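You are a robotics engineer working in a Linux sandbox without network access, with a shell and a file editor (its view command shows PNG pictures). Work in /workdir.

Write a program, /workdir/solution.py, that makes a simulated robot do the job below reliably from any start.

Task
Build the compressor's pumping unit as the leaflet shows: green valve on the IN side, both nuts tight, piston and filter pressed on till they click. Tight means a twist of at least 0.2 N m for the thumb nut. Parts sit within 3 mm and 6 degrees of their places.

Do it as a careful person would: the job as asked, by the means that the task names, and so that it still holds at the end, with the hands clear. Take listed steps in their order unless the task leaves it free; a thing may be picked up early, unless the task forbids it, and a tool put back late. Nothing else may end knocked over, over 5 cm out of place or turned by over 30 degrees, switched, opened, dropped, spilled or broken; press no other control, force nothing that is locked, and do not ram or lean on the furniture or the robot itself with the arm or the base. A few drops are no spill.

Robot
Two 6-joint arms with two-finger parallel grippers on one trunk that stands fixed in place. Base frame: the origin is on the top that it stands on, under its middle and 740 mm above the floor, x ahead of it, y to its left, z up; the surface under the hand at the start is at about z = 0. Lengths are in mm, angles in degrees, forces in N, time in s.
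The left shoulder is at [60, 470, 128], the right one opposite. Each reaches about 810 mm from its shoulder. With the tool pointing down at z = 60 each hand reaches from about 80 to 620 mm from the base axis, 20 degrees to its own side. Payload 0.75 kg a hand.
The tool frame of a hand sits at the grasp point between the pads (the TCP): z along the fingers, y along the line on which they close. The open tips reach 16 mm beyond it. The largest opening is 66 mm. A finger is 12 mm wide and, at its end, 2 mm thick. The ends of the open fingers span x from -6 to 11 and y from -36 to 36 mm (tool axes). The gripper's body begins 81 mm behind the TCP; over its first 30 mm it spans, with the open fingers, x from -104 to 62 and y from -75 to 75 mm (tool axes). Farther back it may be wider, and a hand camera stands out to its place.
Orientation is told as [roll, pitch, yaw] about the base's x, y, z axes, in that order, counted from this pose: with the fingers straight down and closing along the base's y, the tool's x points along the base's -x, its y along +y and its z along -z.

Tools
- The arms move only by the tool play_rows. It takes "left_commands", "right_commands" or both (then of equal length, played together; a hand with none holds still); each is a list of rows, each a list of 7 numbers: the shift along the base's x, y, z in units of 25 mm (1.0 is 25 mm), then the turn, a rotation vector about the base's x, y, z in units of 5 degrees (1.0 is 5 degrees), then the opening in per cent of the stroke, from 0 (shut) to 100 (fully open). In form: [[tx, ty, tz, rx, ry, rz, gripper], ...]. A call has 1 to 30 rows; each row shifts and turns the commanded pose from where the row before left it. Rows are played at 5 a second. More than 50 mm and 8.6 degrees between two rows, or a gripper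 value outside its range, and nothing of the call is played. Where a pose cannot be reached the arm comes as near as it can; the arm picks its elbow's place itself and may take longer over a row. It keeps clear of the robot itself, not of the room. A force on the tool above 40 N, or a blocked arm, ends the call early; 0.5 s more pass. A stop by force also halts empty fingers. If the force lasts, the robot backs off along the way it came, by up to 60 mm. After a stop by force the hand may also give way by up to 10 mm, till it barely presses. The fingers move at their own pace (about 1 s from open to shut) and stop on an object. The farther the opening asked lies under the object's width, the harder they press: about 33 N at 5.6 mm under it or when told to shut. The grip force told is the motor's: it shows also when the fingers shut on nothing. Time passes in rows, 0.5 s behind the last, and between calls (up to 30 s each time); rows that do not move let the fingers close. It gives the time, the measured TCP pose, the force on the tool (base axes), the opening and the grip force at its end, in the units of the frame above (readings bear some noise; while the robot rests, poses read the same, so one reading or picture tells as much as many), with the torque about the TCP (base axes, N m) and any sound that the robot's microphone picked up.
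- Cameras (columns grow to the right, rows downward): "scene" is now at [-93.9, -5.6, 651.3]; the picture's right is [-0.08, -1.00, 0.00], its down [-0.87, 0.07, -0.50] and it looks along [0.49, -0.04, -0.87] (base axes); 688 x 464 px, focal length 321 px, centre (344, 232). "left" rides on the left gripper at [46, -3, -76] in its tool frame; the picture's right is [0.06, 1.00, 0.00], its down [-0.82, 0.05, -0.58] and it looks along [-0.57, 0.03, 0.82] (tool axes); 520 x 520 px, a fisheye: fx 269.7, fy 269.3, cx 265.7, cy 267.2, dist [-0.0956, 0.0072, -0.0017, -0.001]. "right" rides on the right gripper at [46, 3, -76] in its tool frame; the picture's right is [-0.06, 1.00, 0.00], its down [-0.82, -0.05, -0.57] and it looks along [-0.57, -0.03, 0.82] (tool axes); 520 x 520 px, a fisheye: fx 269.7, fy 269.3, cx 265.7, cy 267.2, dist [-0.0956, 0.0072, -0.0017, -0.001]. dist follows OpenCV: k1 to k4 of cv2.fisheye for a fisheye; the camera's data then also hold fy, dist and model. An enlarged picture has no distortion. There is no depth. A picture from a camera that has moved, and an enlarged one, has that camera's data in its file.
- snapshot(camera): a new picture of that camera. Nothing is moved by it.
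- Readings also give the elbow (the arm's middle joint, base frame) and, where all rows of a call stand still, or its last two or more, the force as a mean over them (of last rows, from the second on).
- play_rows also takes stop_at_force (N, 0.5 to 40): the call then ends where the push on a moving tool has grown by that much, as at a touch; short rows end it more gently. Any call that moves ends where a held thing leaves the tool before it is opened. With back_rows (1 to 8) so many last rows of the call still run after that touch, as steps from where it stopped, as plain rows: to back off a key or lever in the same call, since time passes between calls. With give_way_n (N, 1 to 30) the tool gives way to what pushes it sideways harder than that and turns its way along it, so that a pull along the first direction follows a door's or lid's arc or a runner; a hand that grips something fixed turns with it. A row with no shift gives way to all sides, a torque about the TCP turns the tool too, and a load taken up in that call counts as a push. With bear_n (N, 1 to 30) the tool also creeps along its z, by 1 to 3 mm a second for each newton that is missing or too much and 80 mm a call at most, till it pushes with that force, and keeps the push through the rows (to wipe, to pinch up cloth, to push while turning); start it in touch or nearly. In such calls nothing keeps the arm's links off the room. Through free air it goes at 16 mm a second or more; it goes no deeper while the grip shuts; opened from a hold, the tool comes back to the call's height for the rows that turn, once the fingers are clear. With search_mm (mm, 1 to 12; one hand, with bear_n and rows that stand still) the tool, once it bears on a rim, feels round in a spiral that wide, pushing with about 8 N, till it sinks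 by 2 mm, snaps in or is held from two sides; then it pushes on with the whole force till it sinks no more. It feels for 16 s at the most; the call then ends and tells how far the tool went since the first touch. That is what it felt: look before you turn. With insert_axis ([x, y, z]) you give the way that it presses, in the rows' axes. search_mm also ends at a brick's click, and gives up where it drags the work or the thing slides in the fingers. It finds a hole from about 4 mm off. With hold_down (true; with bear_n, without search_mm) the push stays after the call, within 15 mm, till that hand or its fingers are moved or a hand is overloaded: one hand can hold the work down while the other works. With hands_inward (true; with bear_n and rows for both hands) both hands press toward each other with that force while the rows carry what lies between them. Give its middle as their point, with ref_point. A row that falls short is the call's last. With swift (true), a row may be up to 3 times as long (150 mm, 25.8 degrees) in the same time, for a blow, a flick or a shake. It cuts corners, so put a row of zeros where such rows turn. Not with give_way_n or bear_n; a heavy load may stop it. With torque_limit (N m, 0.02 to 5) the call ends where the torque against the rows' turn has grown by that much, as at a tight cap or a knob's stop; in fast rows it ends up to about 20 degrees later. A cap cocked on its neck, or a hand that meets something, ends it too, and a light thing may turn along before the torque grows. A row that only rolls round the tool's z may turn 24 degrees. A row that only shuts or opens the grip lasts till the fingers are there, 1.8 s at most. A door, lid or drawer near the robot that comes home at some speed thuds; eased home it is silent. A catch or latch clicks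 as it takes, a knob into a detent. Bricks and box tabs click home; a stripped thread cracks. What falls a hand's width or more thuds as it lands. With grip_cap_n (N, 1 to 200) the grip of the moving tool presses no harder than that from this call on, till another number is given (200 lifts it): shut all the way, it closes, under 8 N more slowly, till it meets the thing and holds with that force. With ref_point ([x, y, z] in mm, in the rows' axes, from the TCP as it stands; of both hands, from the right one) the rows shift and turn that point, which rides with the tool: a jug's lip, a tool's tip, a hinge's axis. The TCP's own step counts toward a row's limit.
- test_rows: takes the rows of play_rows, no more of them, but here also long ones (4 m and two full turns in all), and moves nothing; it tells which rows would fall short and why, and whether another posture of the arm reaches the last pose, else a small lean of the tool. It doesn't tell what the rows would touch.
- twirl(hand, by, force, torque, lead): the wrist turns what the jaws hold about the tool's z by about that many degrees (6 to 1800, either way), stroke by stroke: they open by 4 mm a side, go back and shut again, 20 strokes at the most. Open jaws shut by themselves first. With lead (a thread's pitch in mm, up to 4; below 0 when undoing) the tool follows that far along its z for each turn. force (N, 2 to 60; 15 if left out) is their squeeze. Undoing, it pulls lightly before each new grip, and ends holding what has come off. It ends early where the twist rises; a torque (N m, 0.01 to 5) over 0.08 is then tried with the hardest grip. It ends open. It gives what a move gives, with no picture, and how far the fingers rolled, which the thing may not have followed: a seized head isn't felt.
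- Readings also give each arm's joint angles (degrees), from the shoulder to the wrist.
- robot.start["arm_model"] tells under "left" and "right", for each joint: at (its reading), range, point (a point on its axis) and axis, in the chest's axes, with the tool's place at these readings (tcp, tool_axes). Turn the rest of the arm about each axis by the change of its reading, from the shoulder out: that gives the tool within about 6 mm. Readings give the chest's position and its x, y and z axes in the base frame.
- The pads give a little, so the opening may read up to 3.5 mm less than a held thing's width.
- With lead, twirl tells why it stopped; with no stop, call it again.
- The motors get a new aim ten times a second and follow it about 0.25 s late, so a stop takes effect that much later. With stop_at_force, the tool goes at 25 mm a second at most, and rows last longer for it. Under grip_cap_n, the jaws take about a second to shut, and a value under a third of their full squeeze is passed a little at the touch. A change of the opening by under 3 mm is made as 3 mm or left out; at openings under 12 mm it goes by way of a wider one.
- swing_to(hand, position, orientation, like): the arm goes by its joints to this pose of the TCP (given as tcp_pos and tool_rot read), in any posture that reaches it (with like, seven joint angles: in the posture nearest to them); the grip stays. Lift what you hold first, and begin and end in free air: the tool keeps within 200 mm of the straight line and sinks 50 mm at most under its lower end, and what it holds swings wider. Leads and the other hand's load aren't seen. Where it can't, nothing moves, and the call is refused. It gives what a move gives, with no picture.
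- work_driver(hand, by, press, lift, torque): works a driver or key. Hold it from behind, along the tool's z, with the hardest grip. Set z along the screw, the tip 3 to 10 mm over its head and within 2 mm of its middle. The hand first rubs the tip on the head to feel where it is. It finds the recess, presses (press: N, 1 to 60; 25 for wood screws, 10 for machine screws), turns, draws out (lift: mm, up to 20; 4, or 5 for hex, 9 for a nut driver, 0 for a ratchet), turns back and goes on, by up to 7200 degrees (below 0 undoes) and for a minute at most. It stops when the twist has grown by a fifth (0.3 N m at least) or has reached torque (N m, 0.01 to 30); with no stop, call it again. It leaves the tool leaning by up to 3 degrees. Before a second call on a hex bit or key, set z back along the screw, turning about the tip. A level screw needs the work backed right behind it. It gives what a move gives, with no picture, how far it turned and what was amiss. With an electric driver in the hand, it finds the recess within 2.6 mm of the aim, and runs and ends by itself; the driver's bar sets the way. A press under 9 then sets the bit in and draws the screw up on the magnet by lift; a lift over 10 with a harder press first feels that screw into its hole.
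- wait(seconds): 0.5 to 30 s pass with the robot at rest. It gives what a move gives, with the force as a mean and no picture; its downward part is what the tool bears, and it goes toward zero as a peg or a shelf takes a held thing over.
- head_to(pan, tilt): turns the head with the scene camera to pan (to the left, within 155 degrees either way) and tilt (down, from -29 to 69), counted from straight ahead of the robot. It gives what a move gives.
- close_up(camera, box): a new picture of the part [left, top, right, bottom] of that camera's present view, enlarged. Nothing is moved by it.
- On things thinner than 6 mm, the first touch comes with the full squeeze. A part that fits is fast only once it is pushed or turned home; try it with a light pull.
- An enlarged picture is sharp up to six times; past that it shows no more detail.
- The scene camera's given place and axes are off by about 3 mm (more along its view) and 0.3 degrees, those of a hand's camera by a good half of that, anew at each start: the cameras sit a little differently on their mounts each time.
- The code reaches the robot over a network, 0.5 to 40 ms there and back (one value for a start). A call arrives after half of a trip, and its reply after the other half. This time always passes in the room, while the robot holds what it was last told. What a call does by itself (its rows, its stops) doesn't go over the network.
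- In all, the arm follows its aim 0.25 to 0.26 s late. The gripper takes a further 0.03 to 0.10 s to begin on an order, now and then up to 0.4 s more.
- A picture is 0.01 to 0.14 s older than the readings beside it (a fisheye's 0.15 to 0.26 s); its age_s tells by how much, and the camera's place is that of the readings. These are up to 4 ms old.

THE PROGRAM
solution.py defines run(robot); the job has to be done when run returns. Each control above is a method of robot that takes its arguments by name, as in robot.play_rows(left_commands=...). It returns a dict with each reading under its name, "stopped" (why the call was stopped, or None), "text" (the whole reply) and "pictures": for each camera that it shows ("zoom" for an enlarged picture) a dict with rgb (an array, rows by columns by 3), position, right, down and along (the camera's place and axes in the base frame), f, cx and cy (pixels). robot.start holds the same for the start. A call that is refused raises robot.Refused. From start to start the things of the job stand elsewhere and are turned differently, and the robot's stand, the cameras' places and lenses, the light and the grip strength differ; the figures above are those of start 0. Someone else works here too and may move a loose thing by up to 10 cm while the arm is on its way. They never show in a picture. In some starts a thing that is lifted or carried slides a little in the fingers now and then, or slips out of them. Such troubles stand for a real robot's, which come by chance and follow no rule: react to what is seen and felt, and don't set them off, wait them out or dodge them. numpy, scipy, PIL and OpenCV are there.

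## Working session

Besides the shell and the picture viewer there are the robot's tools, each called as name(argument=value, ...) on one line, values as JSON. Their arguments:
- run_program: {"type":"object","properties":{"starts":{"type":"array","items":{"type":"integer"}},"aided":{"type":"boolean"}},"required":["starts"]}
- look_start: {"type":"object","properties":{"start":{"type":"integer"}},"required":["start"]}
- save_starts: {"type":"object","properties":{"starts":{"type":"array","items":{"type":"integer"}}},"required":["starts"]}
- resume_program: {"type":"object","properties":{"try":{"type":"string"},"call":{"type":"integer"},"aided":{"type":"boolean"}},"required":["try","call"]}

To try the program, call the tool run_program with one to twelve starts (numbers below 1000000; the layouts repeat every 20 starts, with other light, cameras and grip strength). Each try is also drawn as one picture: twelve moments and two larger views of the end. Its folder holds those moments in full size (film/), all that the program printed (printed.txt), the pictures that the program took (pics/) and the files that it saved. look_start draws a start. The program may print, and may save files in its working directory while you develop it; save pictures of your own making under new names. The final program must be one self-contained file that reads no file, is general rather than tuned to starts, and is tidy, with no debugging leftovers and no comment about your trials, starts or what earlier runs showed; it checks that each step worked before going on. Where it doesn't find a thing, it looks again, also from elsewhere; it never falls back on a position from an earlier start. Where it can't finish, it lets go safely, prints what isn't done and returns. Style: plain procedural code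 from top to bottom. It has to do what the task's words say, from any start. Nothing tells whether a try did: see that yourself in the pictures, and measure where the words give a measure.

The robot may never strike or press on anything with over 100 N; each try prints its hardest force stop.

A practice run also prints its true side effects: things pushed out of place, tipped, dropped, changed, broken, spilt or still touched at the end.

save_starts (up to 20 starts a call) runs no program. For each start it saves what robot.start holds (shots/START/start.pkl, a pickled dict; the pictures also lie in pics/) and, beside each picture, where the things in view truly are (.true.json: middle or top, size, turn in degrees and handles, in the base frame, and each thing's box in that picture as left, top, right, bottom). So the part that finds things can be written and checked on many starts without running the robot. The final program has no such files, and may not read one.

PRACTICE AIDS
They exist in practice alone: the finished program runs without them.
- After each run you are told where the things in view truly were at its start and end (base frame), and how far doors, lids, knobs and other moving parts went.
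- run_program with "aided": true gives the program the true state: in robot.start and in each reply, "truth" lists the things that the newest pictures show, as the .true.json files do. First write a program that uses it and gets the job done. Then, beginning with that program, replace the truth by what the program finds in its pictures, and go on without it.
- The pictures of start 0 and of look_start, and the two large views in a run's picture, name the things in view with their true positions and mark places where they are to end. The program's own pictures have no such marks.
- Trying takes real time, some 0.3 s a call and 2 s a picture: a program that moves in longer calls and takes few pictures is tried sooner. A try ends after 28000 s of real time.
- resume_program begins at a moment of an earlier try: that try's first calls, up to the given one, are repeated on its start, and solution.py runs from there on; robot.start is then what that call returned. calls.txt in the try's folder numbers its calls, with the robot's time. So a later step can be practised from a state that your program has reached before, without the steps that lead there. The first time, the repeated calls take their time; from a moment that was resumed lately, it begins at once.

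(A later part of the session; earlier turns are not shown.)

```bash
cd /workdir; cat dev/src/60_planning.py
```

```text
# ---------------------------------------------------------------- planning
# The room is a map of heights. A part is a namespace of kind, pose and place ("bench", "hand", "pump").

PAD = np.array([2.5, 0.0, 11.0])
MARGINS = {1.5: np.inf, 3.0: 4.0, 5.0: 2.0, 8.0: 0.9, 11.0: 0.4}
HOVER, RELEASE, PUMP_SHIFT, IMPOSSIBLE = 45.0, 10.0, 42.0, 1000.0
KNOBS = {"head": (32, 12.0), "crankcase": (81, 10.0)}  # height and width
LOADS = {"finned cylinder": 6.2, "valve plate": 3.0, "head": 3.0}  # N
EASY_TORQUE = 10.3  # N m
KEEP_OUT = [prism(114, 0, 45), prism(102, 0, 68)]  # the robot holds a hand this far off an arm's foot


def room(w, without=None):
    """The heights of all that stands on the bench, grown by each of the margins."""
    lumps = robot_lumps() + w.easel + [lump + shoulder(hand) * [1, 1, 0] for hand in SIDE for lump in KEEP_OUT]
    for part in w.parts:
        if part is not without and part.place != "hand":
            lumps += lumps_at(part.kind, part.pose)
    heights = np.full(MAP_SIZE, -100, np.float32)
    for lump in sorted(lumps, key=lambda lump: lump[:, 2].max()):
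        outline = cv2.convexHull(np.rint(lump[:, 1::-1] - MAP_CORNER[::-1]).astype(np.int32))
        cv2.fillConvexPoly(heights, outline, float(lump[:, 2].max()))
    heights[w.clutter] = np.maximum(heights[w.clutter], 90)
    return {margin: np.maximum(cv2.dilate(heights, disc(margin)) + 1.3 + margin / 8, 0) for margin in MARGINS}


def skin(lump, step=7.0):
    """Points all over a lump with a box's eight corners."""
    corners = lump.reshape(2, 2, 2, 3)
    counts = [int(norm(np.diff(corners, axis=k), axis=-1).max() / step) + 2 for k in range(3)]
    weights = [np.linspace([1, 0], [0, 1], n) for n in counts]
    outside = np.ones(counts, bool)
    outside[1:-1, 1:-1, 1:-1] = False
    return np.einsum("ai,bj,ck,ijkn->abcn", *weights, corners)[outside]


@cache
def hand_points(opening):
    return np.vstack([skin(lump, 5.0) for lump in finger_lumps(opening)] + [skin(lump, 9.0) for lump in PALM])


def clash(heights, points):
    """How far the deepest of the points lies under the heights."""
    cells = np.clip(np.rint(points[:, :2] - MAP_CORNER).astype(int), 0, np.subtract(MAP_SIZE, 1))
    return (heights[cells[:, 0], cells[:, 1]] - points[:, 2]).max()


def shoulder_torque(hand, T, q, load):
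    """What the shoulder bears, in N m, of the arm's weight and a load."""
    elbow = rot([0, q[1], 0])[0] @ [ELBOW_OFFSET, 0, LINK]
    return (7.9 * (elbow + norm(wrist_of(hand, T)[:2])) + (4 + load) * norm((T[:3, 3] - shoulder(hand))[:2])) / 1000


def strain(w, hand, T, load=0.0):
    """A cost that grows as the joints near their ends, and is infinite past them. A load should be held close."""
    q = joints_for(w, hand, T)
    slack = np.array([(JOINT_1_END - 0.7 - q[0]) / 3, (q[2] - 30) / (22 + load), (170 - q[2]) / 10,
                      (110 - abs(q[3])) / 40, (124 - q[4]) / 6, (q[4] - 15) / 15, (171 - abs(q[5])) / 30])
    if slack.min() < 0:
        return np.inf
    overload = max(shoulder_torque(hand, T, q, load) - EASY_TORQUE, 0)
    return np.maximum(1 - slack, 0) ** 2 @ [1, 2.5 + load, 1, 1, 1, 1, 1] + (q[5] / 300) ** 2 + 6 * overload ** 2


def awkwardness(w, hand, T, rise, opening, heights, load=0.0):
    """The cost of bringing the open hand straight down to a pose. Poses that have met a setback cost more."""
    cost = strain(w, hand, T, load)
    cost = cost if cost == np.inf else max(cost, strain(w, hand, shifted(T, rise * UP), load))
    if cost < np.inf:
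        points = apply(T, hand_points(opening))
        cost += next((fine for margin, fine in MARGINS.items() if clash(heights[margin], points) > 0), 0.0)
        cost += sum(1.5 for P in w.setbacks if norm((P - T)[:2, 3]) < 25 and norm((P - T)[:3, :3]) < 0.5)
    return cost


def alike(kind, T):
    """The poses in which a part looks as in this one, with its y axis level."""
    step = 15 if SHAPES[kind].round and abs(T[2, 2]) > 0.9 else 180
    return [T @ screw([0, 0, 0, 0, 0, angle]) for angle in range(0, 360, step)]


def lean_of(T):
    return np.degrees(np.arctan2(-T[2, 0], -T[2, 2]))


def handles(kind, T):
    """Where a part can be pinched: the point in its frame, the width there, the hand's twist and roll, and a cost.

    The first is the one for mounting it; the others only serve to get it out of an awkward place."""
    form, stands = SHAPES[kind], abs(T[2, 2]) > 0.9
    if not form.round:
        ways = [((along, 0, form.grip), form.width, twist, 0, (along / 15) ** 2 + abs(twist) / 4)
                for along in (0, -15, 15, -30, 30) for twist in (0, -8, 8, -16, 16) if form.width < STROKE]
    elif stands:
        ways = [((0, 0, form.grip), form.width, twist, 0, abs(twist) / 5) for twist in (0, -5, 5)]
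    else:
        ways = [((0, 0, form.height * (0.5 + along)), form.width, twist, roll, 6 * abs(along) + abs(twist) / 6 + abs(roll) / 12)
                for along in (0, -0.3, 0.3) for twist in (0, -20, 20) for roll in (0, -15, 15, -30, 30)]
        ways += [((0, 0, form.height / 2), form.height, 90 + twist, 0, 1 + abs(twist) / 6) for twist in (0, -12, 12)]
    if kind in KNOBS:
        ways += [((0, 0, KNOBS[kind][0]), KNOBS[kind][1], twist, 0, 1.5) for twist in range(0, 180, 10)]
    return ways


def grasps(kind, T, rough=True):
    """Ways to take a part, each with the tool's pose, the part's pose in the tool, the opening and a cost."""
    for frame in alike(kind, T):
        heading = np.degrees(np.arctan2(-frame[0, 1], frame[1, 1]))
        for k, (point, width, twist, roll, cost) in enumerate(handles(kind, T)[:None if rough else 1]):
            for lean in (*range(-55, 60, 5), 58, 61):
                R = rot([0, 0, heading + twist]) @ rot([roll, 0, 0]) @ rot([0, -lean, 0]) @ DOWN
                tool = pose(apply(frame, point), R) @ pose(-PAD)
                for play_room in (18, 10)[:1 + (rough and width < 45)]:
                    opening = min(STROKE, width + play_room)
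                    tips = np.vstack([finger_corners(FINGER[0], opening, side) for side in (-1, 1)])
                    raised = shifted(tool, max(0.0, 2.8 - apply(tool, tips)[:, 2].min()) * UP)
                    if raised[2, 3] - tool[2, 3] < 7:
                        yield SimpleNamespace(tool=raised, held=inv(raised) @ frame, opening=opening, width=width,
                                              load=LOADS.get(kind, 0.0), clean=k == 0,
                                              cost=cost + (lean / 35) ** 2 + (18 - play_room) / 5)


def picks_of(w, part, heights):
    """The grasps that a hand can reach, cheapest first."""
    picks = [SimpleNamespace(**{**vars(grasp), "hand": hand, "cost": grasp.cost + cost})
             for grasp in grasps(part.kind, part.pose) for hand in SIDE
             for cost in [awkwardness(w, hand, grasp.tool, HOVER, grasp.opening, heights, grasp.load)] if cost < np.inf]
    return sorted(picks, key=lambda pick: pick.cost)


def fingers_clear(kind, held, opening):
    """Whether the open hand keeps off the part itself."""
    points = apply(inv(held), hand_points(opening))
    return all((points @ planes[:, :3].T + planes[:, 3]).max(1).min() > 1.2 for planes in SHAPES[kind].solids)


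def best_release(w, hand, grasp, goals, rise, heights, screwed=False):
    """The cheapest goal for a part that is held so: cost, goal, and how far the hand can turn clockwise from it."""
    opening = min(STROKE, grasp.width + RELEASE)
    costs = np.array([awkwardness(w, hand, goal @ inv(grasp.held), rise, opening, heights, grasp.load)
                      for goal in goals])
    sweeps = np.zeros(len(goals))
    if screwed:
        means = np.cumsum([np.roll(costs, k) for k in range(21)], axis=0)[4:].T / np.arange(5, 22)
        totals = means + 450 / np.arange(60, 301, 15)
        costs, sweeps = totals.min(1), 60 + 15 * totals.argmin(1)
    best = int(np.argmin(costs))
    return costs[best], goals[best], sweeps[best]


def best_mounting(w, kind, hand, grasp, seat, heights):
    """The like for its seat on the pump, where the hand should lean as little as it can."""
    lean = abs(lean_of(seat @ inv(grasp.held)))
    if lean > 31 or not grasp.clean:
        return np.inf, None, 0
    cost, goal, sweep = best_release(w, hand, grasp, alike(kind, seat), STUD_TOP + 20 - seat[2, 3], heights,
                                     kind == "nut")
    return cost + (lean / (15 if kind in ("piston", "nut", "filter") else 22)) ** 2, goal, sweep


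def mounting_costs(w, kind, seat, heights):
    """What it costs each hand to mount a part that stands free."""
    ways = [grasp for grasp in grasps(kind, resting(kind, 0, 0, 0), rough=False) if grasp.tool[1, 1] > 0.999]
    return {hand: min(best_mounting(w, kind, hand, grasp, seat, heights)[0] + grasp.cost for grasp in ways)
            for hand in SIDE}


def lifted(hand, T, z):
    """The pose at another height. Rather than stretch the arm far, the tool leans outward and is drawn in."""
    reach = np.clip(norm(wrist_of(hand, T)), 565, 592)
    for lean in (15, 0, 0, 0, 0):
        T = pose([*T[:2, 3], z], T[:3, :3])
        wrist = wrist_of(hand, T)
        excess, outward = max(np.hypot(*wrist[:2]) - np.sqrt(reach ** 2 - wrist[2] ** 2), 0), unit(wrist * [1, 1, 0])
        tweak = np.r_[-excess * outward * (not lean), np.cross(outward, UP) * min(excess / 3.5, lean)]
        q = inverse(hand, tweaked(T, tweak))
        T = forward(hand, [*q[:4], min(q[4], 122), q[5]])
    return T


def pressing_pose(w, part, rise):
    """The hand whose shut fingertips best bear on the top of a part, and its pose there."""
    heights, ways = room(w, part), []
    for yaw in range(0, 360, 15):
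        for lean in range(-30, 31, 5):
            T = tool_pose([0, 0, 0], yaw, lean)
            tips = apply(T, finger_corners(FINGER[0], 0, 1)[::2])
            lowest = np.average(tips, axis=0, weights=np.exp(tips[:, 2].min() - tips[:, 2]))
            T = shifted(T, apply(part.pose, [0, 0, SHAPES[part.kind].height]) - lowest)
            ways += [(awkwardness(w, hand, T, rise, 0, heights) + (lean / 15) ** 2 + (hand != part.plan.hand), hand, T)
                     for hand in SIDE]
    way = first_allowed(w, ways)
    if way is None:
        raise Setback("no hand can press on the " + part.kind)
    return way


def robot_allows(w, hand, T):
    """Asks the robot whether the arm keeps clear of its own body on the way down to a pose."""
    make_way_for(w, hand)
    start, goal = read_pose(w, hand), reading_for(w, hand, T)
    high = [lifted(hand, P, 200) for P in (start, goal)]
    descent = [shifted(goal, rise * UP) for rise in (HOVER + 5, HOVER / 2, 0)]
    rows = rows_of(w, hand, [start, high[0], *route(hand, *high)[2::4], high[1], *descent])
    short = call(w, "test_rows", **{hand + "_commands": rows}).get(hand + " hand would fall short", "")
    return all(int(row) <= len(rows) - len(descent) for row in re.findall(r"\d+", short.split("(")[0]))


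def first_allowed(w, ways):
    """The hand and pose of the cheapest of these ways that the robot allows, or None."""
    return next(((hand, T) for cost, hand, T in sorted(ways, key=lambda way: way[0])[:8]
                 if cost < np.inf and robot_allows(w, hand, T)), None)


def fetching_cost(w, kind, T, mounting):
    """Roughly what it costs to take an upright part from this pose on to the pump."""
    yaws = (-60, 0, 60) if SHAPES[kind].round else np.degrees(np.arctan2(T[1, 0], T[0, 0])) + np.array([0, 180])
    return min(mounting[hand] + strain(w, hand, tool_pose(T[:3, 3] + 60 * UP, yaw, lean), LOADS.get(kind, 0.0))
               + (lean / 25) ** 2 for hand in SIDE for yaw in yaws for lean in (0, -25, 25)[:1 if SHAPES[kind].round else 3])


def resting_places(w, part, mounting, heights):
    """Clear places for a part on the bench, cheapest first: the cost of going on from there, and its poses."""
    kind, form, places = part.kind, SHAPES[part.kind], []
    clearance = cv2.distanceTransform((heights[1.5] == 0).astype(np.uint8), cv2.DIST_L2, 3)
    for x, y in np.mgrid[134:421:36, -360:361:36].reshape(2, -1).T:
        for heading in [0] if form.round else range(0, 180, 30):
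            T = resting(kind, x, y, heading)
            spine = apply(T, np.outer([-0.5, 0, 0.5], [form.length - 0.8 * form.width, 0, 0]) * (not form.round))
            free = clearance[tuple(np.rint(spine[:, :2] - MAP_CORNER).astype(int).T)].min() - form.width / 2
            if free > 22:
                cost = 2.5 + (40 / free) ** 2 + norm([x, y] - part.pose[:2, 3]) / 300
                places.append((cost + fetching_cost(w, kind, T, mounting), alike(kind, T)))
    places.sort(key=lambda place: place[0])
    if part.pose[2, 2] < 0.9:
        for cost, upright in places[:40:4]:
            for heading in range(0, 360, 30):
                lying = resting(kind, *upright[0][:2, 3], heading, 90)
                places.append((cost + 8 + raising_cost(w, kind, lying, heading, heights), [lying]))
    return sorted((place for place in places if place[0] < np.inf), key=lambda place: place[0])


def raising_cost(w, kind, lying, heading, heights):
    """The cost of standing a lying part up where it lies."""
    upright, costs = resting(kind, *middle_of(kind, lying)[:2], heading), [np.inf]
    for grasp in grasps(kind, lying, rough=False):
        for goal in (upright, upright @ screw([0, 0, 0, 0, 0, 180])) if abs(abs(lean_of(grasp.tool)) - 45) < 1 else ():
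            after = goal @ inv(grasp.held)
            if abs(lean_of(after)) < 56 and grasp.tool[:3, 1] @ after[:3, 1] > 0.9:
                costs += [sum(awkwardness(w, hand, T, HOVER, grasp.opening, heights) for T in (grasp.tool, after))
                          for hand in SIDE]
    return min(costs)


def best_resting(w, hand, grasp, places, heights, bound=np.inf):
    """The cheapest of the places on the bench for a part that is held so, and the part's pose there."""
    best = bound, None
    for place_cost, goals in places:
        tool = goals[0] @ inv(grasp.held)
        place_cost += (lean_of(tool) / 50) ** 2
        if abs(lean_of(tool)) < 62 and abs(tool[2, 1]) < 0.55 and place_cost < best[0]:
            cost, goal, _ = best_release(w, hand, grasp, goals, HOVER, heights)
            best = min(best, (place_cost + cost, goal), key=lambda way: way[0])
    return best


def plan_move(w, part, seat=None):
    """The best next move for a part: onto its seat, or to a better place on the bench. None if there is none.

    Without a seat, the part is only taken well away from the pump."""
    kind, heights, mount = part.kind, room(w, part), seat is not None
    mounting = mounting_costs(w, kind, seat, heights) if mount else dict.fromkeys(SIDE, 0.0)
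    places, picks, onwards = resting_places(w, part, mounting, heights), picks_of(w, part, heights), {}
    places = [place for place in places if mount or norm((place[1][0] - w.crankcase.pose)[:2, 3]) > 190]

    def onward(pick):
        if not fingers_clear(kind, pick.held, pick.opening):
            return np.inf, None, 0, False
        cost, goal, sweep = best_mounting(w, kind, pick.hand, pick, seat, heights) if mount else (np.inf, None, 0)
        other_cost, place = best_resting(w, pick.hand, pick, places, heights, cost)
        return (cost, goal, sweep, True) if place is None else (other_cost, place, 0, False)

    for _ in range(80):
        best, best_total = None, np.inf
        for pick in picks:
            if pick.cost + min(mounting.values()) - 1 + (not pick.clean) * 3.5 < best_total:
                key = (pick.hand, pick.opening, *np.round(pick.held[:3], 2).ravel())
                onwards[key] = onwards.get(key) or onward(pick)
                cost, pick.goal, pick.sweep, pick.final = onwards[key]
                pick.total = pick.cost + cost
                if pick.total < best_total:
                    best, best_total = pick, pick.total
        if best is None or robot_allows(w, best.hand, best.tool):
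            return best
        for pick in picks:
            apart = norm((pick.tool - best.tool)[:3, :3]) + (pick.hand != best.hand)
            pick.cost += np.inf if apart < 0.05 else 1.5 * (apart < 0.4)
    return None


def in_the_way(w, shift):
    """The loose parts that the crankcase would come too near if it were shifted so."""
    frame = inv(shifted(w.crankcase.pose, shift) @ pose([0, 10, 0]))
    return [part for part in w.parts if part.place == "bench"
            and (abs(apply(frame, np.vstack(lumps_at(part.kind, part.pose)))[:, :2]) < [80, 67]).all(1).any()]


def hindrance(w, shift):
    """The cost of the whole job with the pump shifted so. A step that no hand can do costs IMPOSSIBLE."""
    mock, cleared, total = SimpleNamespace(**vars(w)), in_the_way(w, shift) if shift.any() else [], 0.0
    mock.parts = [SimpleNamespace(kind=part.kind, place=part.place, pose=shifted(part.pose, shift * (part.place == "pump")))
                  for part in others(w, *cleared)]
    for step in w.steps:
        seat, fetching = shifted(seat_of(w, step), shift), 12.0
        loose = [(min([pick.cost for pick in picks_of(w, part, room(mock, part))], default=IMPOSSIBLE), part)
                 for part in mock.parts if part.kind == step.kind and part.place == "bench"]
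        if loose:
            fetching, part = min(loose, key=lambda way: way[0])
            mock.parts = others(mock, part)
        total += fetching + min(*mounting_costs(w, step.kind, seat, room(mock)).values(), IMPOSSIBLE)
        mock.parts.append(SimpleNamespace(kind=step.kind, place="pump", pose=seat))
    return total


def plan_shift(w):
    """A small shift of the pump that makes the job possible where it is not: the grasp on its rod and the shift."""
    best, least = None, hindrance(w, np.zeros(3))
    picks = picks_of(w, w.crankcase, room(w)) if least >= IMPOSSIBLE else []
    for angle in range(-90, 270, 30) if picks else []:
        shift = (w.pump_home + rot([0, 0, angle]) @ [PUMP_SHIFT, 0, 0] - w.crankcase.pose[:3, 3]) * [1, 1, 0]
        pick = next((pick for pick in picks if strain(w, pick.hand, shifted(pick.tool, shift)) < np.inf), None)
        total = hindrance(w, shift) + IMPOSSIBLE / 2 if pick else np.inf
        log('  shift', shift, round(total, 1), [p.kind for p in in_the_way(w, shift)])  #D
        if total < least:
            best, least = (pick, shift), total
    return best
```

```bash
cd /workdir; cat dev/src/10_geometry.py dev/src/20_arm.py dev/src/40_shapes.py; cat dev/harness.py
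```

```text
import re
from contextlib import suppress
from functools import cache
from types import SimpleNamespace

import cv2
import numpy as np
from scipy.ndimage import gaussian_filter1d
from scipy.optimize import least_squares
from scipy.spatial import ConvexHull
from scipy.spatial.transform import Rotation

# ---------------------------------------------------------------- poses and kinematics
# Lengths are in mm, angles in degrees; a pose is a 4 x 4 matrix.

SIDE = {"left": 1.0, "right": -1.0}
DOWN = np.diag([-1.0, 1.0, -1.0])
UP = np.array([0.0, 0.0, 1.0])
ELBOW_OFFSET, LINK, WRIST_TO_TCP = 59.55, 300.0, 199.7
JOINT_1_END = 75.9
inv = np.linalg.inv
norm = np.linalg.norm


def rot(vector):
    return cv2.Rodrigues(np.radians(np.asarray(vector, float)))[0]


def rotvec(matrix):
    return np.degrees(Rotation.from_matrix(matrix).as_rotvec())


def pose(position=(0, 0, 0), matrix=np.eye(3)):
    T = np.eye(4)
    T[:3, :3], T[:3, 3] = matrix, position
    return T


def screw(six):
    """The pose of a shift and a rotation vector."""
    return pose(six[:3], rot(six[3:]))


def shifted(T, by):
    return pose(T[:3, 3] + by, T[:3, :3])


def apply(T, points):
    return np.asarray(points, float) @ T[:3, :3].T + T[:3, 3]


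def unit(v):
    return v / (norm(v, axis=-1, keepdims=True) + 1e-12)


def angle_between(a, b):
    return np.degrees(np.arctan2(norm(np.cross(a, b)), np.dot(a, b)))


def shoulder(hand):
    return np.array([60.0, 470.0 * SIDE[hand], 128.0])


def forward(hand, q):
    """The tool's pose at six joint angles."""
    s = SIDE[hand]
    R = rot([0, 0, -s * q[0]]) @ rot([0, q[1], 0])
    p = shoulder(hand) + R @ [ELBOW_OFFSET, 0, LINK]
    R = R @ rot([0, q[2], 0])
    p = p + R @ [0, 0, LINK]
    R = R @ rot([0, 0, -s * q[3]]) @ rot([0, q[4], 0]) @ rot([0, 0, -s * q[5]])
    return pose(p + R @ [0, 0, WRIST_TO_TCP], R)


def inverse(hand, T):
    """The elbow-up joint angles for a tool pose; out of reach, those of the stretched arm."""
    s = SIDE[hand]
    wrist = T[:3, 3] - WRIST_TO_TCP * T[:3, 2] - shoulder(hand)
    upper, d = np.hypot(ELBOW_OFFSET, LINK), norm(wrist)
    azimuth = np.degrees(np.arctan2(wrist[1], wrist[0]))
    slope = np.degrees(np.arctan2(np.hypot(*wrist[:2]), wrist[2]))
    a = np.degrees(np.arccos(np.clip((upper ** 2 + d * d - LINK ** 2) / (2 * upper * d), -1, 1)))
    b = np.degrees(np.arccos(np.clip((LINK ** 2 + d * d - upper ** 2) / (2 * LINK * d), -1, 1)))
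    q2 = slope - a - np.degrees(np.arctan2(ELBOW_OFFSET, LINK))
    M = (rot([0, 0, azimuth]) @ rot([0, slope + b, 0])).T @ T[:3, :3]
    q4, q5, q6 = np.degrees([np.arctan2(M[1, 2], M[0, 2]), np.arccos(np.clip(M[2, 2], -1, 1)),
                             np.arctan2(M[2, 1], -M[2, 0])])
    return np.array([-s * azimuth, q2, slope + b - q2, -s * q4, q5, -s * q6])


def tool_pose(position, yaw, lean=0.0):
    """Fingers down, turned by yaw, their tips leaning away from the camera's side by lean."""
    return pose(position, rot([0, 0, yaw]) @ rot([0, -lean, 0]) @ DOWN)


# ---------------------------------------------------------------- arms
# The readings come from the motors. w.error[hand] holds what makes them true: six joint
# offsets, the pose of the arm's foot, and the pose of the camera on its mount.

STROKE = 66.0


class Setback(Exception):
    """A step did not go as planned."""


def call(w, name, **arguments):
    """Calls the robot, keeps the newest readings and counts the clicks."""
    try:
        reply = getattr(w.robot, name)(**arguments)
    except w.robot.Refused as refusal:
        raise Setback(str(refusal)) from refusal
    if "left_tcp_pos" in reply:
        w.now = reply
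    w.clicks += bool(re.search("snap|click", str(reply.get("heard"))))
    return reply


def read_pose(w, hand):
    turn = Rotation.from_euler("xyz", w.now[hand + "_tool_rot"], degrees=True).as_matrix()
    return pose(w.now[hand + "_tcp_pos"], turn @ DOWN)


def read_joints(w, hand):
    return np.delete(np.array(w.now[hand + "_joint angles"], float), 2)


def correction(hand, q, error):
    """What carries a pose that was read at the joint angles q into the true one."""
    return screw(error[6:12]) @ forward(hand, q + error[:6]) @ inv(forward(hand, q))


def true_pose(w, hand):
    return correction(hand, read_joints(w, hand), w.error[hand]) @ read_pose(w, hand)


def joints_for(w, hand, T):
    """The joint readings at which the tool truly has the pose T."""
    return inverse(hand, inv(screw(w.error[hand][6:12])) @ T) - w.error[hand][:6]


def reading_for(w, hand, T):
    """The pose that is read where the tool truly has the pose T, or is as near to it as the first joint turns."""
    q = joints_for(w, hand, T)
    return forward(hand, [min(q[0], JOINT_1_END), *q[1:]])


def wrist_of(hand, T):
    return T[:3, 3] - WRIST_TO_TCP * T[:3, 2] - shoulder(hand)


def route(hand, start, goal, step=30.0, turn=7.5):
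    """Poses from start to goal, the wrist on an arc round the shoulder, each within a step and a turn of the last."""
    qa, qb = inverse(hand, start), inverse(hand, goal)
    polar = np.array([[np.hypot(x, y), np.arctan2(y, x), T[2, 3]]
                      for T in (start, goal) for x, y, _ in [wrist_of(hand, T)]])

    def at(t):
        r, azimuth, z = polar[0] + t * (polar[1] - polar[0])
        R = forward(hand, qa + t * (qb - qa))[:3, :3]
        x, y, _ = shoulder(hand) + [r * np.cos(azimuth), r * np.sin(azimuth), 0] + WRIST_TO_TCP * R[:, 2]
        return pose([x, y, z], R)

    probe = [at(t) for t in np.linspace(0, 1, 9)]
    rate = max(max(norm(B[:3, 3] - A[:3, 3]) / step, norm(rotvec(B[:3, :3] @ A[:3, :3].T)) / turn)
               for A, B in zip(probe, probe[1:]))
    rows = max(1, int(np.ceil(8 * rate - 0.01)))
    return [at(k / rows) for k in range(1, rows)] + [goal]


def rows_of(w, hand, path):
    """The rows that step from each pose of a path to the next."""
    return [[*map(float, np.r_[(B[:3, 3] - A[:3, 3]) / 25, rotvec(B[:3, :3] @ A[:3, :3].T) / 5]),
             100.0 * w.opening[hand] / STROKE] for A, B in zip(path, path[1:])]


def play(w, hand, rows, **options):
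    """Plays any number of rows, halving those that are too long. Returns the last reply."""
    longest = 3 if options.get("swift") else 1
    halves = [int(max(norm(row[:3]) / 1.95, norm(row[3:6]) / 1.7) / longest) + 1 for row in rows]
    rows = [[value / n for value in row[:6]] + row[6:] for row, n in zip(rows, halves) for _ in range(n)]
    for first in range(0, len(rows), 30):
        reply = call(w, "play_rows", **{hand + "_commands": rows[first:first + 30]}, **options)
        if reply["stopped"]:
            w.turning[hand] *= "the force on the tool" not in reply["stopped"]
            break
    return reply


def stand_still(w, hand, rows, **options):
    return play(w, hand, rows_of(w, hand, [np.eye(4)] * (rows + 1)), **options)


def friction_lag(hand, q):
    """How far each moving joint trails its command."""
    return np.array([0.15, 0.06 + norm(wrist_of(hand, forward(hand, q))[:2]) / 645, 0.42, 0.12, 0.22, 0.17])


def move(w, hand, *goals, step=30.0, rest=1, **options):
    """Moves the tool through true poses. Each joint's command leads by its lag, the way that it turns."""
    poses = [read_pose(w, hand)]
    for goal in goals:
        poses += route(hand, poses[-1], reading_for(w, hand, goal), step,
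                       25.0 if options.get("swift") else 7.5)
    path, before = [], inverse(hand, poses[0])
    for T in poses:
        q = inverse(hand, T)
        w.turning[hand], before = np.clip(w.turning[hand] + (q - before) / 0.08, -1, 1), q
        path.append(forward(hand, q + w.turning[hand] * friction_lag(hand, q)) @ inv(forward(hand, q)) @ T)
    return play(w, hand, rows_of(w, hand, path + path[-1:] * rest), **options)


def nudge(w, hand, shift, **options):
    """Shifts the command, whatever the tool leans on."""
    return move(w, hand, shifted(true_pose(w, hand), shift), **options)


def set_opening(w, hand, width, **options):
    w.opening[hand] = float(np.clip(width, 0, STROKE))
    return stand_still(w, hand, 1, **options)


# ---------------------------------------------------------------- shapes
# A part's frame stands at the middle of its foot, z up, x along its length. A shape has convex
# lumps (as corners and as planes), rims (edges that show in pictures) and round walls.

STUD_X, STUD_TOP, DECK, ROD_TOP, POCKET_X = 34.0, 162.0, 66.0, 86.6, 11.5
BLOCK, PITCH, NUT_TRAVEL = (35.0, 17.0), 1.0, 6.5
TIGHT, SEATED, WRIST_FRICTION = 0.2, 0.12, 0.04  # N m


def contour(radius, z, x=0.0, straight=(0.0, 0.0), corners=48):
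    """A closed polygon: a circle, or a rectangle with round corners."""
    a = (np.arange(corners + 1) + 0.5) * 2 * np.pi / corners
    ring = np.column_stack([np.cos(a), np.sin(a)])
    return np.column_stack([radius * ring + np.sign(ring) * straight + [x, 0], np.full(len(a), z)])


def trace(polygon, count=None):
    """Evenly spaced points along a polygon, each followed by its direction."""
    along = np.r_[0, np.cumsum(norm(np.diff(polygon, axis=0), axis=1))]
    count = count or int(np.clip(along[-1] / 1.5, 16, 90))
    marks = (np.arange(count) + 0.5) / count * along[-1]
    before, at, after = (np.column_stack([np.interp(marks + d, along, c) for c in np.transpose(polygon)])
                         for d in (-0.3, 0, 0.3))
    return np.hstack([at, unit(after - before)])


def rim(radius, z, x=0.0, straight=(0.0, 0.0)):
    return trace(contour(radius, z, x, straight))


def pair(radius, z, x=STUD_X):
    return np.vstack([rim(radius, z, -x), rim(radius, z, x)])


def prism(radius, low, high, x=0.0, straight=(0.0, 0.0)):
    return np.vstack([contour(radius, z, x, straight, 20) for z in (low, high)])


def box(xs, ys, zs):
    return np.array([[x, y, z] for z in zs for x in xs for y in ys], float)


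def hull(corners):
    """The planes of a convex lump, as rows of outward normal and offset."""
    return np.unique(ConvexHull(corners).equations.round(5), axis=0)


def shape(height, width, grip, lumps, rims, walls=(), length=None):
    """grip is the height at which the fingers take the part."""
    return SimpleNamespace(height=height, width=width, length=length or width, round=length is None, grip=grip,
                           lumps=lumps, solids=[hull(lump) for lump in lumps], rims=np.vstack(rims), walls=walls)


def cylinder(radius, height, grip, rims):
    return shape(height, 2 * radius, grip, [prism(radius, 0, height)], rims + [rim(radius, 0.8)],
                 [(radius, 1, height - 1.5, 0)])


def block(height, grip, rims, lumps=(), walls=()):
    return shape(height, 52.0, grip, [prism(9, 0, height, straight=BLOCK), *lumps],
                 rims + [rim(9, 0.6, straight=BLOCK)], walls, length=88.0)


VALVE = cylinder(8, 20, 14, [rim(2, 20), rim(5.5, 20), rim(7, 20), rim(8, 19)])
SHAPES = {
    "crankcase": shape(DECK, 100.0, 0,
                       [prism(9, 0, 7, straight=(64, 41)), prism(16, 0, DECK, straight=(42, 20)),
                        prism(5, 50, ROD_TOP), prism(3, 50, STUD_TOP, -STUD_X), prism(3, 50, STUD_TOP, STUD_X),
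                        box((-15, 15), (30, 70), (18, 50))],
                       [rim(15.7, DECK, straight=(42, 20)), rim(19.4, DECK), rim(3.2, ROD_TOP), pair(2.0, STUD_TOP),
                        rim(9, 6.6, straight=(64, 41))],
                       [(5, DECK, ROD_TOP - 3, 0), (3, DECK, STUD_TOP - 2, -STUD_X), (3, DECK, STUD_TOP - 2, STUD_X)],
                       length=146.0),
    "piston": cylinder(15.65, 28, 16, [rim(14.1, 28)] + [rim(15.65, z) for z in (26.5, 23.3, 21.85, 19.3, 17.85)]),
    "liner": cylinder(19, 50, 36, [rim(16, 48.8), rim(17.1, 50), rim(18, 50), rim(19, 49)]),
    "finned cylinder": block(46, 30, [rim(8.5, 46, straight=BLOCK), rim(20.8, 46), rim(19.5, 44.7), pair(5.1, 46),
                                      pair(3.6, 44.5)]),
    "valve plate": block(10, 5, [rim(8.4, 10, straight=BLOCK), pair(9.2, 10, POCKET_X), pair(4.6, 10)]),
    "green valve": VALVE,
    "red valve": VALVE,
    "head": block(24, 12, [rim(7, 24, straight=BLOCK), rim(9, 22, straight=BLOCK), pair(4.7, 24), pair(3.6, 23),
                           rim(3.4, 36), rim(4.8, 36), rim(6, 24.1)], [prism(6, 20, 36)], [(6, 24, 34, 0)]),
    "spacer": cylinder(8, 8, 4, [rim(4.55, 8), rim(7.4, 8), rim(8, 7.4)]),
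    "nut": cylinder(13, 13, 6, [rim(3.3, 12), rim(4.4, 13), rim(12.4, 13), rim(13, 12.4)]),
    "filter": shape(44, 30.0, 26, [prism(15, 0, 41), prism(13, 36, 44)],
                    [rim(7.7, 0), rim(15, 0.8), rim(15, 14), rim(15.5, 36), rim(13.1, 44)],
                    [(15, 1, 14, 0), (14.8, 14, 36, 0), (15.5, 36, 41, 0)]),
}

# A finger's cross-sections in the tool's frame: z, x from and to, and y from and to beyond the opening.
FINGER = [(16.0, -1.8, 8.1, 0.0, 2.15), (-38.0, -21.2, 21.1, 5.4, 19.4), (-54.0, -26.0, 30.0, 6.0, 27.0),
          (-81.0, -26.0, 31.0, 4.0, 27.0)]
PALM = [box((-28, 34), (-75, 75), (-80, -112)), box((-108, -28), (-24, 24), (-95, -140)),
        box((34, 62), (-14, 14), (-81, -111)), box((38, 54), (-14, 14), (-70, -81)),
        box((-36, 36), (-36, 36), (-112, -240))]


def finger_corners(section, opening, side):
    z, *span = section
    return box(span[:2], side * (opening / 2 + np.array(span[2:])), [z])


def finger_lumps(opening):
    return [np.vstack([finger_corners(a, opening, side), finger_corners(b, opening, side)])
            for side in (-1, 1) for a, b in zip(FINGER, FINGER[1:])]


def placed_solids(solids, T):
    return [planes @ inv(T) for planes in solids]


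def hidden(points, eye, solids, grow):
    """Which points the solids, grown by so much, hide from the eye."""
    out = np.zeros(len(points), bool)
    for planes in solids:
        here = points @ planes[:, :3].T + planes[:, 3] - grow
        there = planes[:, :3] @ eye + planes[:, 3] - grow
        t = here / (here - there + 1e-12)
        enter = np.where(here > 0, np.where(there > 0, 2.0, t), 0.0).max(1)
        leave = np.where((here <= 0) & (there > 0), t, 1.0).min(1)
        out |= (leave - enter) * norm(eye - points, axis=1) > (3.0 if grow < 0 else 0.0)
    return out


import pickle,os,time,traceback
np.set_printoptions(precision=1,suppress=True,linewidth=200)
_K=[0]; _W=[None]; _LOG=[]
def _out(text):
    if not _LOG: _LOG.append(open('log.txt','w'))
    _LOG[0].write(text); _LOG[0].flush()
def log(*a): _out(' '.join(str(x) for x in a).replace('np.float64','').replace('np.float32','')+'\n')
_print=print
def print(*a): _print(*a); log('##',*a)
def keep(view,edges,motion=np.eye(4)):
    im=np.ascontiguousarray((255*(view.rgb/255.)**.65).astype(np.uint8))
    if len(edges):
        for p in project(view,apply(motion,edges[:,:3])): cv2.circle(im,(int(p[0]*16),int(p[1]*16)),14,(255,0,255),-1,cv2.LINE_AA,4)
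    cv2.putText(im,str(_K[0]),(5,25),0,.9,(255,255,255),2)
    cv2.imwrite('fit%03d.jpg'%_K[0],im[...,::-1]); _out('[%d]'%_K[0]); _K[0]+=1
_call=call; _N=[0]
def call(w,name,**a):
    _N[0]+=1; _W[0]=w
    r=_call(w,name,**a)
    extra={k:v for k,v in r.items() if v and k not in _STD and 'stops so far' not in k and 'joints allow' not in k and 'mean force' not in k} if name!='test_rows' else {}
    if extra: log("  >>",_N[0],name,"; ".join(str(v)[:110] if k in ("stopped","heard") else k[:40]+":"+str(v)[:110] for k,v in extra.items() if not k.startswith("stopped in")))
    return r
_STD={'text','clock','chest position','chest axes','head pan, tilt','pictures','arm_model','truth'}|{h+k for h in SIDE for k in ('_tcp_pos','_tool_rot','_ft_force','_ft_torque','_opening','_grip_force','_joint angles','_elbow',"_mean force","_mean torque")}
def checkpoint(w,tag):
    r=w.robot; w.robot=None; now=w.now; w.now={k:v for k,v in now.items() if k!='pictures'}
    for ss in w.sightings.values():
        for s in ss: s.view.rgb=None; s.view.__dict__.pop('smooth',None); s.view.__dict__.pop('level',None)
    for v in w.wide.values():
        if v.rgb is None: v.rgb=np.zeros((520,520,3),np.uint8)
    g=w.grain
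    if tag!='cal': w.grain=None
    pickle.dump((w,_N[0]),open('cp_%s.pkl'%tag,'wb')); w.robot=r; w.now=now; w.grain=g
    log('== checkpoint',tag,'call',_N[0],'t',now['clock'])
def restore(robot,path):
    w,n=pickle.load(open(path,'rb')); w.robot=robot; _N[0]=n; w.__dict__.setdefault('setbacks',[])
    if w.grain is None: w.grain=pickle.load(open(glob.glob('/workdir/runs/*_start%s/cp_cal.pkl'%path.split('_start')[1].split('/')[0])[-1],'rb'))[0].grain
    if 'left_tcp_pos' in robot.start: w.now=robot.start
    return w
import glob

def truth_of(w,part):
    return [(int(x['yaw']),x['foot_top_z'][0]) for x in w.now.get('truth',[]) if part.kind in x['name'] and norm(np.array(x['centre'])-part.pose[:3,3])<20] or ''


def work(w,undone,fresh=False):
    while undone and persist(w, mount, undone[0]): undone.pop(0)
    persist(w, clear_hands, (undone or w.steps)[0])
    if undone: print("Not done:", ", ".join(step.kind for step in undone))
```

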